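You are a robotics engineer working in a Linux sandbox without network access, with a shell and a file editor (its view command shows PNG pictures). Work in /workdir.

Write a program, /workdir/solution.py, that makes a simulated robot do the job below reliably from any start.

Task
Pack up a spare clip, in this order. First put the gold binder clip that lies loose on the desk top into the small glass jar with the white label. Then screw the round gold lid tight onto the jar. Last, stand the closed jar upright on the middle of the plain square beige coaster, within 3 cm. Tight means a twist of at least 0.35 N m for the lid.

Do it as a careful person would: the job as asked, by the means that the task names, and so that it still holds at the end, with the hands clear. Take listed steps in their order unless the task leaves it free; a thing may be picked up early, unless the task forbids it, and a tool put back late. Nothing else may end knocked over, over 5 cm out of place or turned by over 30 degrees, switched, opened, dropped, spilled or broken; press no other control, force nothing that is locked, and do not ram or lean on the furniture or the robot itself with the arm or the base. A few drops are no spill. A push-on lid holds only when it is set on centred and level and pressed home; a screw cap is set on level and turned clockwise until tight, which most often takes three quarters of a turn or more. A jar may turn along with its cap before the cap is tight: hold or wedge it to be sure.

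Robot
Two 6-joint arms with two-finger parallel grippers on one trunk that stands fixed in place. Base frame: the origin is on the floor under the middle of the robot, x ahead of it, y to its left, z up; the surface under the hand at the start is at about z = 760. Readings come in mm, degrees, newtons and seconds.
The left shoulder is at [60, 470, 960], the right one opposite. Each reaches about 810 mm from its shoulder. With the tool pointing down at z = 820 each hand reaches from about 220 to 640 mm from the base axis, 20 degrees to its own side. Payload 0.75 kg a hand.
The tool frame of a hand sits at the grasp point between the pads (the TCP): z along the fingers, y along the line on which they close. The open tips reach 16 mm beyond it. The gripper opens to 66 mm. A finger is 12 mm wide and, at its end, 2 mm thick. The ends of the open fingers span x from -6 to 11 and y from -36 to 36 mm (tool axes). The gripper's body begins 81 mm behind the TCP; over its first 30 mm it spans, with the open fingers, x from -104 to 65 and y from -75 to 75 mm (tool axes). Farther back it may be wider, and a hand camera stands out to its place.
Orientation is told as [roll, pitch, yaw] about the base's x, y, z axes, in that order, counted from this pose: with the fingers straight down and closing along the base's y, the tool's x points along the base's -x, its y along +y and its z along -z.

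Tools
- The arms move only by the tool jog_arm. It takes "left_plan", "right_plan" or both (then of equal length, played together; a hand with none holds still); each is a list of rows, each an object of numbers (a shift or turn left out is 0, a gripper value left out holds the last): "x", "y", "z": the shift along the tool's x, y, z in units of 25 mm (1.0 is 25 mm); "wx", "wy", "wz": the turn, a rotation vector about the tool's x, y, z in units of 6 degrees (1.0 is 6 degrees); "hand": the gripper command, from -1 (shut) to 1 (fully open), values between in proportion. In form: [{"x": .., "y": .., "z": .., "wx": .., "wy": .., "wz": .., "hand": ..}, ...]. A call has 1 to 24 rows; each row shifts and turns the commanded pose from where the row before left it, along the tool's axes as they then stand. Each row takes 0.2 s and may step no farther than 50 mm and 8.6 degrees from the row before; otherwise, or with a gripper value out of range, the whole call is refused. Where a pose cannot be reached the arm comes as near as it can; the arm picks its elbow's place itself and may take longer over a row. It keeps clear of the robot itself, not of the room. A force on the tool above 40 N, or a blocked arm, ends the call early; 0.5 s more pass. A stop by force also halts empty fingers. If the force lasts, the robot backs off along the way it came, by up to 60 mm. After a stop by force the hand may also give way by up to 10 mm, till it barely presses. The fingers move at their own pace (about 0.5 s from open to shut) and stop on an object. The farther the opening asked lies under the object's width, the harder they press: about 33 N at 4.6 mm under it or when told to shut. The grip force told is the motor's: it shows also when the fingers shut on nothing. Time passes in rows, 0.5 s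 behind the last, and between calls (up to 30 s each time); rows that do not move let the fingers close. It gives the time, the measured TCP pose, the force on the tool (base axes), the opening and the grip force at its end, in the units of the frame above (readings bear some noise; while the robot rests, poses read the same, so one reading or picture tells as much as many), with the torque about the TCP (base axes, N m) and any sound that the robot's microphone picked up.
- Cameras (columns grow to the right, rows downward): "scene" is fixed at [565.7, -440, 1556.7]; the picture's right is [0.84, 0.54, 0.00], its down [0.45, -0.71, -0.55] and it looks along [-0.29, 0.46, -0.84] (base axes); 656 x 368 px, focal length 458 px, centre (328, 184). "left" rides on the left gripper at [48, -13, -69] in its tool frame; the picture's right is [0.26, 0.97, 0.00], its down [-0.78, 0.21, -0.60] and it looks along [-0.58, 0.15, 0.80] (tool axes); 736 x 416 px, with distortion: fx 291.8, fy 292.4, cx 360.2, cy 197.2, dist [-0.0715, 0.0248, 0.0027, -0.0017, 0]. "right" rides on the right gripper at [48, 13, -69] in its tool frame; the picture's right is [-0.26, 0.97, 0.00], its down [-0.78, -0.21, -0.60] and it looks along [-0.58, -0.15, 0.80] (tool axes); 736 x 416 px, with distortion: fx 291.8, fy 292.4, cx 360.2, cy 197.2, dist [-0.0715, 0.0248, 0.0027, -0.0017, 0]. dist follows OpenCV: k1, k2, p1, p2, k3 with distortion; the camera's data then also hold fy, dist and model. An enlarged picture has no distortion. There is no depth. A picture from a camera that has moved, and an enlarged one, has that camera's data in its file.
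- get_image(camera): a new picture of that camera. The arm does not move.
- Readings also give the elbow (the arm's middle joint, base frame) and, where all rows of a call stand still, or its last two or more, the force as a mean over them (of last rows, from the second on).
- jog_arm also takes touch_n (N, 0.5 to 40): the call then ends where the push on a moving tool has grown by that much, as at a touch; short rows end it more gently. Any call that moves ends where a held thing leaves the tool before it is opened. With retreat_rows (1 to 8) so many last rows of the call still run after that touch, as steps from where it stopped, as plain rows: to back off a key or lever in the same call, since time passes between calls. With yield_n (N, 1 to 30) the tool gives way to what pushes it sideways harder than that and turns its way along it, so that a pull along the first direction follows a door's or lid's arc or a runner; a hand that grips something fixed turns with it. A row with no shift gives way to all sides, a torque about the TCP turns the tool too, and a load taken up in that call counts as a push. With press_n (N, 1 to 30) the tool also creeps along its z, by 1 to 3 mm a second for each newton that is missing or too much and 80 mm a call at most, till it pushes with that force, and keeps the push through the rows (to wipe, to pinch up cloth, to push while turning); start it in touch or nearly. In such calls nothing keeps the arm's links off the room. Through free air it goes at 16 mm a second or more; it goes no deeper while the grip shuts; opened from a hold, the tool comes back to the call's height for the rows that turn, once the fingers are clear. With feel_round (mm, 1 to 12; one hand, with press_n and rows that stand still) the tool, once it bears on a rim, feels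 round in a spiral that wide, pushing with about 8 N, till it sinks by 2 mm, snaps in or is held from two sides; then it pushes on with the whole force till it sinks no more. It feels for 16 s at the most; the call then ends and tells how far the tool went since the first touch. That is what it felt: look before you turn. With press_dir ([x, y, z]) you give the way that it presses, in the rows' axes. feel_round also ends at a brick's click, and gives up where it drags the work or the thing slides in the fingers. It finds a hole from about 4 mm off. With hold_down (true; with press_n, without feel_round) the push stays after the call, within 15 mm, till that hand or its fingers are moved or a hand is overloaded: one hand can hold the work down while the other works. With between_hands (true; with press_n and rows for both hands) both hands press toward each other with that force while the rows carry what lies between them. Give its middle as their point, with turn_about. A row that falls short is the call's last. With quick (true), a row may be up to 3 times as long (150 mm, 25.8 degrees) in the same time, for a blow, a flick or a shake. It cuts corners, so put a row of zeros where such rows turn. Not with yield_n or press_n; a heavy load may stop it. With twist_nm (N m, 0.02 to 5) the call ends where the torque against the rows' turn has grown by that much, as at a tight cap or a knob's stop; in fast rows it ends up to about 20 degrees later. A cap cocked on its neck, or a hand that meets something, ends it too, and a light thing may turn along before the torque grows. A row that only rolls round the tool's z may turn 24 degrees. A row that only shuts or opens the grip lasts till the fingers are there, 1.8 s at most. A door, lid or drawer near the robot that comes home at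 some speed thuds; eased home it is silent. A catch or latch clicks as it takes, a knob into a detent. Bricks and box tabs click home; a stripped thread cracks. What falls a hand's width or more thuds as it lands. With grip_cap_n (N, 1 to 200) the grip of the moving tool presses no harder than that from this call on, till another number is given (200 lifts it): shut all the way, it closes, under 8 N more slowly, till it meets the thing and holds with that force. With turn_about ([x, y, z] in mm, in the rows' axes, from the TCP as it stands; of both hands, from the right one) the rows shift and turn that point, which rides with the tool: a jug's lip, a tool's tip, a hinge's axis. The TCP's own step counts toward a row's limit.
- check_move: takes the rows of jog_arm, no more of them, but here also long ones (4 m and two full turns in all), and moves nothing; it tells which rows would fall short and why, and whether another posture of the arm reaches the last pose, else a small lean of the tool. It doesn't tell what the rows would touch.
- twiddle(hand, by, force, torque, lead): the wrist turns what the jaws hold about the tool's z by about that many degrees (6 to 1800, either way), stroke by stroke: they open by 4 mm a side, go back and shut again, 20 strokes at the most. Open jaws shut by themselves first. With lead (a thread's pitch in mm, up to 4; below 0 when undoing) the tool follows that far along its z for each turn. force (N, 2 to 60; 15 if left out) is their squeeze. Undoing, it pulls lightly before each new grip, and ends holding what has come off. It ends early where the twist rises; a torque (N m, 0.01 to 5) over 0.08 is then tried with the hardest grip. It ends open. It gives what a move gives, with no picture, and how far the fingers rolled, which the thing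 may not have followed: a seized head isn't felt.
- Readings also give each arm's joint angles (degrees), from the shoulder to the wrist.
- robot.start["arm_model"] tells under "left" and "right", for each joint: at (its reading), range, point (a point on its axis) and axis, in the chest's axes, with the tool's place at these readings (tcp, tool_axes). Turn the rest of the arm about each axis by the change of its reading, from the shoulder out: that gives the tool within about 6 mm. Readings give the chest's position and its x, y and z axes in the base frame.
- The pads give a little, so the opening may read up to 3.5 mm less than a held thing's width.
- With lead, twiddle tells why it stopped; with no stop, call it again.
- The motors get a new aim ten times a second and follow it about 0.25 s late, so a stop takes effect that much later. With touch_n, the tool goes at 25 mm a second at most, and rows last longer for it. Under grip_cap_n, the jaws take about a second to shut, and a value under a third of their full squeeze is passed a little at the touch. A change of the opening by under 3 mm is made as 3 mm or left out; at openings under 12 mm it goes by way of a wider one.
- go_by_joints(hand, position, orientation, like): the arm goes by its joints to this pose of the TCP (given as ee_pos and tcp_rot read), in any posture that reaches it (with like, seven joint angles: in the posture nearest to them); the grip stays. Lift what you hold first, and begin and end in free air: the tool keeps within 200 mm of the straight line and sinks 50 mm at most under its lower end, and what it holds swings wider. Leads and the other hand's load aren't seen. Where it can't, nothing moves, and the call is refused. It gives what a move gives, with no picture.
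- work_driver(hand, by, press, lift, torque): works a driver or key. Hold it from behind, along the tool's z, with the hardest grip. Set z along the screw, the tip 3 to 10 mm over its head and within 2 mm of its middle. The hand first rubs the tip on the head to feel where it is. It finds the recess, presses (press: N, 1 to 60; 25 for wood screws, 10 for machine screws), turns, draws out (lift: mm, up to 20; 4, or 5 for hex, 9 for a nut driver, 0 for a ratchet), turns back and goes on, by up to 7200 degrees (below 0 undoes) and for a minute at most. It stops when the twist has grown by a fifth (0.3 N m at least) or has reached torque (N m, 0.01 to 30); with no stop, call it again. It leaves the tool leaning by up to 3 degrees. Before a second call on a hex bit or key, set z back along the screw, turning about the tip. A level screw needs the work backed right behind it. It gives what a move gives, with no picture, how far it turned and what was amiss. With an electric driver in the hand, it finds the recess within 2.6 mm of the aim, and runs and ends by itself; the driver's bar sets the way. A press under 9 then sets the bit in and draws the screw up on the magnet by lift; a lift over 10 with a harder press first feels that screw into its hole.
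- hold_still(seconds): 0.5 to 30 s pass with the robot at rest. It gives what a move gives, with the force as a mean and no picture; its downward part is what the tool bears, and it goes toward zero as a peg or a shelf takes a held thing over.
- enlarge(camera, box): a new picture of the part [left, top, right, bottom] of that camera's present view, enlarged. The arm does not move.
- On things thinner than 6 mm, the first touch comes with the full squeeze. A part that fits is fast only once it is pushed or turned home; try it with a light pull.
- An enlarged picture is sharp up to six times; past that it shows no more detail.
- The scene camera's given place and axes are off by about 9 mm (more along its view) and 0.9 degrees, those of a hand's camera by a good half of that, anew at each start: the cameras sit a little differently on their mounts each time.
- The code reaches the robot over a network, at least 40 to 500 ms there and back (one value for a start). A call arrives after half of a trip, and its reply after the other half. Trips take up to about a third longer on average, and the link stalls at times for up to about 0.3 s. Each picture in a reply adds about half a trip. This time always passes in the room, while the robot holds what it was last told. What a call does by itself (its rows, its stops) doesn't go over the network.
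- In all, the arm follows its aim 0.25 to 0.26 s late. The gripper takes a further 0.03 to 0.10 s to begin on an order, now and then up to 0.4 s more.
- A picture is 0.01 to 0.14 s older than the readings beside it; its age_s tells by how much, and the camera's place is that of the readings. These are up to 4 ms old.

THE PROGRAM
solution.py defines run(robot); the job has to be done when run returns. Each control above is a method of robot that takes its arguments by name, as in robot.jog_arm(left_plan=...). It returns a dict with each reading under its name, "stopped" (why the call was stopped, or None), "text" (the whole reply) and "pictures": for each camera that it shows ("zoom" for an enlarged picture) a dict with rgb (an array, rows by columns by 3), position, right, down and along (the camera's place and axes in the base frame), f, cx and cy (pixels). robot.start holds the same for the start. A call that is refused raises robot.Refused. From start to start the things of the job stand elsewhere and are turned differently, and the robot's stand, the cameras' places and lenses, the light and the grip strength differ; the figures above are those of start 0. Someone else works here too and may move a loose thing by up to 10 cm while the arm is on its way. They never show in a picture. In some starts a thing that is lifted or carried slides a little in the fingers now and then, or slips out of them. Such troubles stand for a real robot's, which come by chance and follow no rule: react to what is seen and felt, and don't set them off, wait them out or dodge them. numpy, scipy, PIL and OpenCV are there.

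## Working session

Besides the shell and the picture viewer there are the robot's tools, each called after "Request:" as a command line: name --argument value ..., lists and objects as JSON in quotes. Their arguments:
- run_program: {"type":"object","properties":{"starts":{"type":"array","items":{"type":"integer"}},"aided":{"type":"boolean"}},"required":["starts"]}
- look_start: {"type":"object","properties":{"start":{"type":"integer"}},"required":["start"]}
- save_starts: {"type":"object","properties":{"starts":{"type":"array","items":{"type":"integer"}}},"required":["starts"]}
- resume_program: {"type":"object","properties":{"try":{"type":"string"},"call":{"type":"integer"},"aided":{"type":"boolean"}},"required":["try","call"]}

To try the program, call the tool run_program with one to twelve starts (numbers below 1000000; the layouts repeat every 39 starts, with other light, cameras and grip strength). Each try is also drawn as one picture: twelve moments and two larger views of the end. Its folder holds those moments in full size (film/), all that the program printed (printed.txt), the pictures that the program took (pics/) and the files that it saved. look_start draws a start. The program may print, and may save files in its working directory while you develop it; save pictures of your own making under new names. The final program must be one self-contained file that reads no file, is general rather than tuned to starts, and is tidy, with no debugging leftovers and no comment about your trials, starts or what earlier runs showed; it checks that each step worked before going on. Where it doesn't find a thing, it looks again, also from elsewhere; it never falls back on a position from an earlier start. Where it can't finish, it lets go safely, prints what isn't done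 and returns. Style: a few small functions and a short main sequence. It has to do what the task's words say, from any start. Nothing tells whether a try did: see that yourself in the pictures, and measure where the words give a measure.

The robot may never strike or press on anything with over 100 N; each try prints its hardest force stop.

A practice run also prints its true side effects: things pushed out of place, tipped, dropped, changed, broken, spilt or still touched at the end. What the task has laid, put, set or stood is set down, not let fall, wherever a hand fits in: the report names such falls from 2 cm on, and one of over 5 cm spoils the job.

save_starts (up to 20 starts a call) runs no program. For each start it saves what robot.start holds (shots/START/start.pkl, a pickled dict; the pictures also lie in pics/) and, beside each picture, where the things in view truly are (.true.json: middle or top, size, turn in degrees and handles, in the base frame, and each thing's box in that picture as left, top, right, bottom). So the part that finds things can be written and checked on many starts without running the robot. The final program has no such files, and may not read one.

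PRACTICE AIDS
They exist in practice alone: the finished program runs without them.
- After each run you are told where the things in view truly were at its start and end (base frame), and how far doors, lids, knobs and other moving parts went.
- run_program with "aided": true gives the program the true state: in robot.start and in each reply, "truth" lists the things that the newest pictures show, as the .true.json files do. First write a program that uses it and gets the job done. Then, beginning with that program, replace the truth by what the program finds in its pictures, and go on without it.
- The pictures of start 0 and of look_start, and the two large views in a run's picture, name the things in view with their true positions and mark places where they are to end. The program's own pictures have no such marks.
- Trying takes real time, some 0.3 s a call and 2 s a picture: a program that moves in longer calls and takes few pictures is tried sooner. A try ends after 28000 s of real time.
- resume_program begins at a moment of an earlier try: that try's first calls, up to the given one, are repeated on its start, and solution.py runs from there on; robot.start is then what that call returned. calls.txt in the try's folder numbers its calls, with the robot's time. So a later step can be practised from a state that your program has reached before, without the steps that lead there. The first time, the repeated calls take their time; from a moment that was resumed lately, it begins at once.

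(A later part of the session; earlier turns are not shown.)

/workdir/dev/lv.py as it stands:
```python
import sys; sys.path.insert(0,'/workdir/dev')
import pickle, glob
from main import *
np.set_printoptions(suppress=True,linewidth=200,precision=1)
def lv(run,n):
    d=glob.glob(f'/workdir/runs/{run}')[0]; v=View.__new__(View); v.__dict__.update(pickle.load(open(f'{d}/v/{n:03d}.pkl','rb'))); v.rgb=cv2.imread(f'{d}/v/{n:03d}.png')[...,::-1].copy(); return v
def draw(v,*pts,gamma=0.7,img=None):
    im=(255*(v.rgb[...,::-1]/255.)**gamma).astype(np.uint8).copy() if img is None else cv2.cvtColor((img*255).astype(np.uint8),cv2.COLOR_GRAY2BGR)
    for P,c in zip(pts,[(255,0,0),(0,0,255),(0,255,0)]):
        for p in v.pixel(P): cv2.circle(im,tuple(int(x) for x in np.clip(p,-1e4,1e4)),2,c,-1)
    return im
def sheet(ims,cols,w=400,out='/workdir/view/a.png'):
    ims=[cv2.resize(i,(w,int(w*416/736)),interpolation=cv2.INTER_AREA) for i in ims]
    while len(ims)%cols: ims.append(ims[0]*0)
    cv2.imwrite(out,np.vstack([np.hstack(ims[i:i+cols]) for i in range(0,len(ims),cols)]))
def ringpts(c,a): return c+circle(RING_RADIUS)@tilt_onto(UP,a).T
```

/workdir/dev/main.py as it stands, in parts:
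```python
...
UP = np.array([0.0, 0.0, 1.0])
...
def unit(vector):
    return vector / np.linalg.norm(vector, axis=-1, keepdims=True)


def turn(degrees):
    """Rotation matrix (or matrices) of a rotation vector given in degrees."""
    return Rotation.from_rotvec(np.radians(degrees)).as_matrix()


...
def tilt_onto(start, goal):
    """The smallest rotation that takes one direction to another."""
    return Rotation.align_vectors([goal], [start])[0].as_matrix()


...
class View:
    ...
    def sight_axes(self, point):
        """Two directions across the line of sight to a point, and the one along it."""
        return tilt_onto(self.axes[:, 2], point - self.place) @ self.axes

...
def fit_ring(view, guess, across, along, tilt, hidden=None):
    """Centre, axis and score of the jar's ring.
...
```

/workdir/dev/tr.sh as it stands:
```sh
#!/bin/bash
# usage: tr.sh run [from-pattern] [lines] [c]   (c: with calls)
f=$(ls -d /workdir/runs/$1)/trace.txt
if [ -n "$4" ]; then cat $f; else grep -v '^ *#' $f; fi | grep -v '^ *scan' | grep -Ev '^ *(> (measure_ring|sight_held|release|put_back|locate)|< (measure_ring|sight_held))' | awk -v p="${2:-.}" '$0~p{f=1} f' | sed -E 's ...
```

```bash
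cd /workdir && dev/tr.sh '021*t23' '> hold_jar' 12 | cut -c1-120; dev/tr.sh '021*t23' '> bring_to_mouth.*[(]7[)]' 95 c | grep -v 'binder clip' | cut -c1-200
```

```text
 > hold_jar R [352.8 43. 832.3]
   fit_ring v133 -> ([369.5 31.6 831.8] n[-2.1 1.7] 0.34)
  lean R[-0.3 0.7 0. ]
   fit_ring v135 -> ([369.7 36. 832.2] n[-1.9 0.7] 0.50)
  lean R[0.3 2.6 0. ]
   fit_ring v137 -> ([367.9 34.8 831.7] n[0.1 -0.7] 0.43)
  lean R[-0.4 2.5 0. ]
  TRUE binder clip [356, 46, 779] 85 90
  TRUE clip jar [355, 46, 804] -59 0
 > seat_lid L [471.5 139.5 771. ] [352.8 43. 832.3] -74.70
  > sight_ring L [352.8 43. 832.3] R[0. 0. -74.7]
    fit_ring v141 -> ([351.6 40.6 833.4] n[1.8 0.3] 0.77)
  > bring_to_mouth L [353.7 41. 832.8] .. .. ([2.3 -0.2 17.2] R[0.1 -0.1 -38.8]) R[0.2 0.1 -74.7] (7)
   #158 232.40 l 8 [473.7 131.1 909.8] [-0.2 -1.7 -38.9] [0. -0.3 -8.1] [-0.25, -0.2, 0.0] w 45.5 25.5
   TRUE lid [473, 137, 899] -90 1
   #159 234.80 l 9 [355. 37.8 919.1] [2.2 -2. -74.9] [8.9 -12.7 -2.9] [-0.27, -0.18, 0.01] w 45.5 26.2
   TRUE lid [357, 47, 908] -126 2
   #160 235.90 l 3 [354.6 38. 895.8] [1.4 -2. -74.9] [1.1 -2.3 4.9] [0.34, 0.1, -0.01] w 45.5 25.8
   TRUE lid [356, 47, 885] -126 1
    fit_solid v161 -> ([354.5 41. 879.2] R[0.2 -0.3 -36.1] 0.88)
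   fit_ring v162 -> ([354.7 41.5 832.8] n[0. 0.] 0.31)
   #163 239.00 l 6 [355. 37. 871.8] [1. -1.9 -74.9] [1.2 -3.4 5.7] [0.33, 0.13, -0.01] w 45.5 26.0
   TRUE lid [357, 46, 861] -126 1
   #164 240.20 l 3 [354.9 38.5 869.3] [1. -1.6 -74.6] [1.9 -4.5 4.2] [0.19, 0.28, 0.01] w 45.5 26.0
   TRUE lid [357, 47, 859] -126 1
  < bring_to_mouth ([354.7 41.5 832.8] [2.6 0.2 16.6])
  #165 258.20 l 8 {press_n:5 feel_round:6} [359.1 35.9 857.1] [0.8 -1.4 -74.7] [0.4 3.4 12.8] [0.32, 0.31, -0.04] w 45.3 25.1 the left tool went since the first touch: [4.2, -1.9, -0.3]
  TRUE clip jar [360, 45, 804] -61 1
  TRUE lid [360, 45, 847] -126 1
   #166 259.10 l 1 {hand:1.00} [357.8 33. 852.6] [1.1 -1.9 -74.7] [2.4 -2.3 5.5] [0.33, 0.17, -0.02] w 66.0 0.1
   TRUE clip jar [358, 46, 804] -60 0
   TRUE lid [359, 46, 847] -126 0
   #167 260.90 l 6 [358.4 30.5 902. ] [0.8 -0.9 -74.6] [0. 0.6 -7.9] [-0.27, -0.22, 0.01] w 66.0 0.0
   TRUE lid [358, 46, 847] -126 0
 < seat_lid [358.5 38.6 840.6]
 > screw_lid L [358.5 38.6 840.6] 100.30
  #168 262.10 l 0 {hand:left} [324.7 81.5 940.5] [0.4 0.1 -56. ] [11. -15.9 1.4] [0.22, 0.18, -0.05] w 66.0 0.1
  TRUE lid [358, 46, 847] -125 0
  #169 267.40 l 24 [349.5 51.9 920. ] [-0.9 1. 62.5] [-11.3 16.7 -2.1] [-0.2, 0.01, -0.02] w 66.0 0.0
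  #170 269.60 l 8 [358.4 42.2 914.6] [-1. 1.8 100.6] [-8.7 12.7 -2.2] [-0.2, -0.03, -0.03] w 66.0 0.1
  > sight_lid L [358.5 38.6 840.6] R[0. 0. 100.3] (75 48)
   #171 270.80 l 3 [357.9 40.4 915.1] [-1.3 1.7 100.3] [-4.8 8. -0.1] [-0.05, 0.07, 0.01] w 66.0 0.1
   fit_solid v172 -> ([359. 35.9 842.6] R[0. 0. 0.] 0.95)
   #173 272.60 l 3 [360.1 36.8 892.3] [-1.5 2.3 100.3] [2. -2.5 6.5] [0.28, 0.13, 0.01] w 66.0 0.0
   fit_solid v174 -> ([358.6 35.3 842.5] R[0. 0. 0.] 0.92)
  < sight_lid [358.6 35.3 842.5]
  > take L [358.6 35.3 845.5] R[0. 0. 100.3] (43.80 48.80)
   #175 274.60 l 4 [358.4 37.3 874.2] [-1.1 2.1 100.4] [2.2 -2.4 5.5] [0.32, 0.1, -0.06] w 66.0 0.1
   #176 276.00 l 4 [358. 37. 860.1] [-1.1 2. 100.2] [1.2 -2.2 6.2] [0.25, 0.25, 0.05] w 66.0 0.1
   #177 277.50 l 1 {hand:-1.00} [356.6 36.4 859.7] [-1.1 1.9 100.2] [1.2 -1. 6.1] [-0.11, 0.13, 0.02] w 46.0 26.4
  #178 281.10 l 15 {press_n:4 twist_nm:0.30} [355.3 37.7 858.5] [-1.8 -1. 10.5] [2.2 -5.4 11.3] [0.81, 0.41, 0.12] w 46.0 25.7
  TRUE lid [358, 46, 846] 145 0
  #179 282.50 l 4 [355.4 37.6 858.4] [-1.8 -1. 10.4] [2.8 -4.8 10.5] [0.84, 0.44, 0.12] w 46.0 25.2
  twist L -> 0.11
  > regrip L 100.30
   #180 283.50 l 1 {hand:0.82} [355.2 38.2 855.6] [-1.4 -0.9 10. ] [-9.2 13.9 1.3] [-0.31, -0.08, 0.04] w 59.8 0.1
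   #181 285.30 l 6 [356.5 37.5 855.1] [-1.1 1.7 99.6] [-6.2 7.9 0.7] [-0.19, -0.2, 0.02] w 59.8 0.1
   #182 286.80 l 1 {hand:-1.00} [356.4 38.5 854.9] [-1. 1.5 100.1] [1.4 -2.7 6.2] [0.4, 0.22, 0.01] w 46.0 26.3
  #183 290.40 l 15 {press_n:4 twist_nm:0.30} [357.4 37.8 853.4] [-1.9 -1. 10.7] [-4.8 6. 7.9] [0.3, 0.01, 0.1] w 46.0 25.4
  TRUE clip jar [359, 46, 804] -60 0
  TRUE lid [359, 46, 845] 56 0
  #184 291.80 l 4 [357.4 37.8 853.4] [-1.9 -1.1 10.6] [-4.2 6.1 7.9] [0.23, 0.03, 0.06] w 46.0 25.6
  twist L -> 0.06
  > regrip L 100.30
   #185 292.70 l 1 {hand:0.82} [357.3 38.2 849.7] [-1.6 -1. 10.3] [-0.3 1.7 3.1] [0.3, 0.24, 0.05] w 60.0 0.0
   #186 294.50 l 6 [358.3 37.2 849. ] [-1.2 1.9 99.9] [2.8 -1.2 3.9] [0.04, 0.15, 0.04] w 60.0 0.1
   TRUE clip jar [358, 46, 804] -60 0
   TRUE lid [358, 46, 845] 56 0
   #187 296.00 l 1 {hand:-1.00} [357. 36.8 849. ] [-1.1 1.9 100.2] [-4.6 8. 3.4] [-0.36, -0.06, 0.0] w 45.5 25.8
   TRUE clip jar [359, 46, 804] -60 0
   TRUE lid [359, 46, 845] 56 0
  #188 299.80 l 15 {press_n:4 twist_nm:0.30} [356.7 36.9 847.7] [-1.9 -0.7 19.9] [1.5 -1.2 0.5] [0.02, 0.14, -0.3] w 45.5 25.5 stopped in row 15 (left): the torque grew by the amount asked
  TRUE lid [359, 46, 844] -25 0
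  > regrip L 100.30
   #189 300.80 l 1 {hand:0.82} [356.8 35.9 847.7] [-2.3 -0.7 21.1] [6.2 -9.5 1.9] [0.34, 0.11, -0.04] w 59.6 0.1
   #190 302.70 l 6 [356.2 36.3 847.6] [-0.9 1.9 99.9] [2.5 -4.5 0.4] [0.19, 0.13, -0.01] w 59.6 0.0
   #191 304.20 l 1 {hand:-1.00} [357.2 37.1 847.5] [-0.9 1.9 100.4] [-0.5 1. -0.9] [-0.08, -0.41, -0.01] w 45.3 25.8
  > tighten L 0.08
   #192 305.00 l 1 [357.2 37.1 847.4] [-1. 1.9 100.3] [-1.9 2.8 0.2] [0.2, 0.18, 0.37] w 45.3 25.5
   #193 306.40 l 4 [357.3 37. 847.4] [-1. 1.9 100.2] [-0.8 2.9 1.1] [0.16, 0.12, 0.35] w 45.3 26.0
   twist L -> 0.35
   #194 307.10 l 1 [357.4 36.9 847.4] [-1. 1.9 100.1] [5.3 -6.2 1.9] [0.3, 0.26, 0.56] w 45.3 26.0
   TRUE lid [359, 46, 844] -26 0
   #195 308.50 l 4 [357.4 36.9 847.4] [-1. 1.9 100. ] [4.7 -5.7 2.1] [0.33, 0.27, 0.54] w 45.3 25.7
   twist L -> 0.54
   #196 309.30 l 1 [357.5 36.9 847.4] [-1.1 1.9 98.4] [4.4 -6.8 1.8] [0.37, 0.24, 0.57] w 45.3 25.5
   TRUE lid [359, 46, 844] -27 0
   #197 310.70 l 4 [357.5 36.9 847.4] [-1.1 2. 98.4] [3.8 -6.2 3.4] [0.36, 0.22, 0.52] w 45.3 25.9
   TRUE clip jar [359, 46, 804] -61 0
   TRUE lid [359, 45, 844] -27 0
   twist L -> 0.52
   #198 311.50 l 1 [357.6 37.3 847.5] [-0.9 1.9 96.9] [4.4 -7. 2.3] [0.33, 0.18, 0.62] w 45.3 26.6
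   TRUE lid [359, 46, 844] -28 0
   #199 312.90 l 4 [357.6 37.2 847.4] [-1. 2. 96.8] [6.5 -9.3 2.2] [0.38, 0.24, 0.61] w 45.3 26.3
   twist L -> 0.61
  < tighten 0.53
  #200 313.90 l 1 {hand:1.00} [357.2 37. 847.4] [-1. 1.9 94.6] [3.1 -3.5 0.5] [0.06, 0.15, 0.08] w 66.0 0.0
  #201 315.70 l 6 [357.2 37.2 899.3] [-0.9 1.5 94.6] [3. -4.5 -6.4] [-0.19, -0.09, 0.05] w 66.0 0.0
```

```bash
cd /workdir && cat > dev/t.py <<'E'
from lv import *
ims=[]
for run,n in(('021*t0',107),('021*t0',141),('021*t0',173)):
    v=lv(run,n); g=v.args[0]; c,a,s=fit_ring(v,g,45,14,5); print(g,c,np.degrees(a[:2]),round(s,2),v.tcp,v.place)
    ims+=[draw(v,ringpts(c,a),ringpts(g,UP))]
sheet(ims,3,520)
E
python3 dev/t.py; grep -A12 'tipped$' runs/021*t23/trace.txt | head -16 | sed -E 's/([^ ]) +/\1 /g; s/\[ /[/g' | cut -c1-150; grep -h -A14 '> sight_ring.*tipped$' runs/020*t0/trace.txt | grep 'sight_ring\|fit_ring\|lean' | sed -E 's/([^ ]) +/\1 /g; s/\[ /[/g' | cut -c1-150
```

```text
[295.7 -44.8 830.9] [280.1 -71.  846.5] [0.5 6.3] 0.86 [267.5 -37.5 914.3] [223.3 -14.4 977.2]
[295.8 -45.  830.8] [279.8 -71.  846.6] [0.5 7.2] 0.82 [266.4 -35.4 914.3] [222.1 -12.3 977.1]
[295.5 -45.  830.9] [279.8 -71.6 846.7] [0.6 7. ] 0.85 [266.3 -35.7 914.6] [222.  -12.3 977.3]
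 > sight_ring L [386.4 26.2 833. ] R[-99.1 7.5 141.5] tipped
  #46 73.00 l 4 [373. 44.8 908.3] [0.5 -1.8 -53.1] [2.3 -2.8 -7.4] [-0.3, -0.13, -0.02] w 66.0 0.1
  #47 74.10 l 0 {hand:left} [331.6 85.9 940.8] [1.2 -0.7 -54.6] [11.1 -15.8 1.6] [0.23, 0.27, 0.04] w 66.0 0.1
  #48 79.50 l 24 [350.9 41.2 949.7] [25.4 63. -147.7] [3.9 -15.8 -4.6] [0.07, 0.02, 0.35] w 66.0 0.1
  #49 81.10 l 5 [351.8 31.1 954.9] [-1. 72. 170.2] [1.4 -15.3 -6. ] [-0.05, -0.05, 0.38] w 66.0 0.1
  #50 82.50 l 4 [355.7 29.9 914.6] [4.7 72.7 175.3] [0. 0.7 3.9] [-0.02, 0.39, -0.13] w 66.0 0.0
  > measure_ring L [386.4 26.2 833. ] 26 14 3
   fit_ring v51 -> ([372.3 21.1 831.1] n[3.3 -2.3] 0.93)
  < measure_ring [377.1 17.7 832.6]
  lean R[-0.5 -0.6 0. ]
  #52 84.60 l 4 [356.5 22.3 884.1] [-1.2 69.5 170.5] [-4.4 12.2 3.6] [0.02, -0.31, 0.17] w 66.0 0.0
  > measure_ring L [377.1 17.7 832.6] 8 6 2
   fit_ring v53 -> ([377.7 17.8 831.9] n[-0.2 0.2] 0.93)
--
 > bring_to_mouth L [377.6 18. 831.8] .. .. ([-0.6 0.3 22.4] R[30.8 0. 177.4]) R[-99.5 7.5 141.2] (8 -4) tipped
  #79 119.80 l 7 [332.2 106.2 913.9] [1.6 -22.6 -61.5] [0.8 0.3 -9.5] [-0.24, -0.18, 0.04] w 23.9 25.8
 > sight_ring L [425.3 -61. 829.2] R[-98.2 9. 140.2] tipped
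   fit_ring v77 -> ([419.9 -80.2 843.2] n[-4.3 17.9] 0.84)
 > sight_ring L [425.8 -60.7 829. ] R[-98.2 9. 140.3] tipped
   fit_ring v111 -> ([420.1 -80.6 843.6] n[-3.8 15.3] 0.84)
 > sight_ring L [425.9 -60.8 829.2] R[-98.2 9. 140.3] tipped
   fit_ring v143 -> ([419.8 -80.4 843.6] n[-8. 15.4] 0.86)
 > sight_ring L [426. -60.5 828.9] R[-98.2 8.9 140.3] tipped
   fit_ring v175 -> ([420.3 -80.6 843.4] n[1.5 11.2] 0.85)
  lean R[9.9 1.1 0.3]
   fit_ring v178 -> ([419.5 -70.8 841.5] n[0.1 -7.1] 0.82)
```

View /workdir/view/a.png

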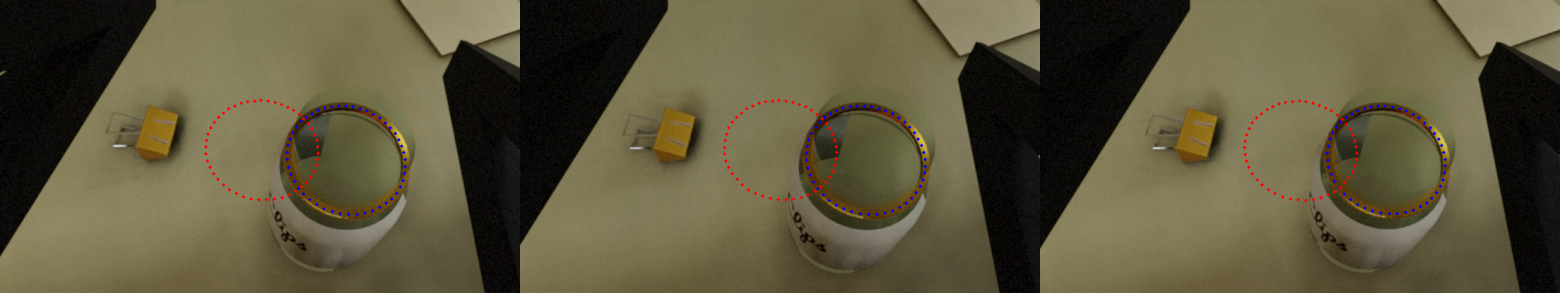

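```bash
cd /workdir && cat > dev/t.py <<'E'
from lv import *
import main as M, copy, time
rng=np.random.default_rng(1)
def trial(run,n,ref,err,deg,slack,N=10):
    v=lv(run,n); c0,a0,s0=fit_ring(v,np.array(ref) if ref else v.args[0],*((4,3,2) if ref else (45,14,4))); out=[]
    R0=tilt_onto(a0,UP); t=time.time()
    for i in range(N):
        w=copy.copy(v); d=rng.normal(size=3)*[1,1,0]; R=turn(unit(d)*deg*rng.uniform(.5,1))@R0
        w.axes=R@v.axes; w.place=c0+R@(v.place-c0); S=w.sight_axes(c0)
        g=c0+S@(rng.uniform(-1,1,3)*err); c,a,s=fit_ring(w,g,*slack); e=(c-c0)@S
        out.append([np.hypot(*e[:2]),e[2],np.degrees(np.arccos(min(1,a@(R@a0)))),s*10])
    o=np.array(out); print(run,n,'s0',round(s0,2),'across',np.sort(o[:,0])[[N//2,-2,-1]],'depth',np.sort(o[:,1])[[0,N//2,-1]],'tilt',np.sort(o[:,2])[[N//2,-2,-1]],'score',np.sort(o[:,3])[[0,N//2]],round((time.time()-t)/N,1),'s')
if __name__=='__main__':
  for run,n,ref in(('021*t0',107,None),('021*t23',51,None)): trial(run,n,ref,[18,18,18],8,(45,18,4),6)
  for run,n,ref in(('020*t0',256,[363,61,817]),('015*',115,[402,20,832]),('021*t23',133,[368,34,832])): trial(run,n,ref,[15,15,10],7,(45,0,3))
  for run,n,ref in(('015*',118,[402.5,20.5,832]),('021*t23',135,[369.7,36,832])): trial(run,n,ref,[6,6,12],7,(12,12,3))
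E
python3 dev/t.py
```

```text
021*t0 107 s0 0.86 across [0. 0. 0.] depth [-0.  0.  0.] tilt [0.  0.  0.1] score [8.5 8.6] 1.4 s
021*t23 51 s0 0.93 across [0. 0. 0.] depth [-0.  0.  0.] tilt [0. 0. 0.] score [9.3 9.3] 1.6 s
020*t0 256 s0 0.37 across [47.1 50.6 53.5] depth [-9.3 -2.6  6.5] tilt [6.3 6.5 6.8] score [2.4 4.3] 1.3 s
015* 115 s0 0.56 across [1.3 5.4 6.6] depth [-7.9 -0.9 10.1] tilt [0.9 2.3 2.8] score [2.7 5.8] 1.3 s
021*t23 133 s0 0.46 across [0.4 2.1 3.2] depth [-6.4  1.8  9.5] tilt [0.5 1.9 3.5] score [2.6 4.6] 1.3 s
015* 118 s0 0.52 across [0.1 0.2 1.5] depth [-0.6  0.   5.3] tilt [0.2 0.4 3.5] score [4.9 5.2] 0.3 s
021*t23 135 s0 0.5 across [0.  2.1 3.9] depth [-8.1 -0.7 17.5] tilt [0.2 2.7 5.2] score [4.2 5. ] 0.3 s
```

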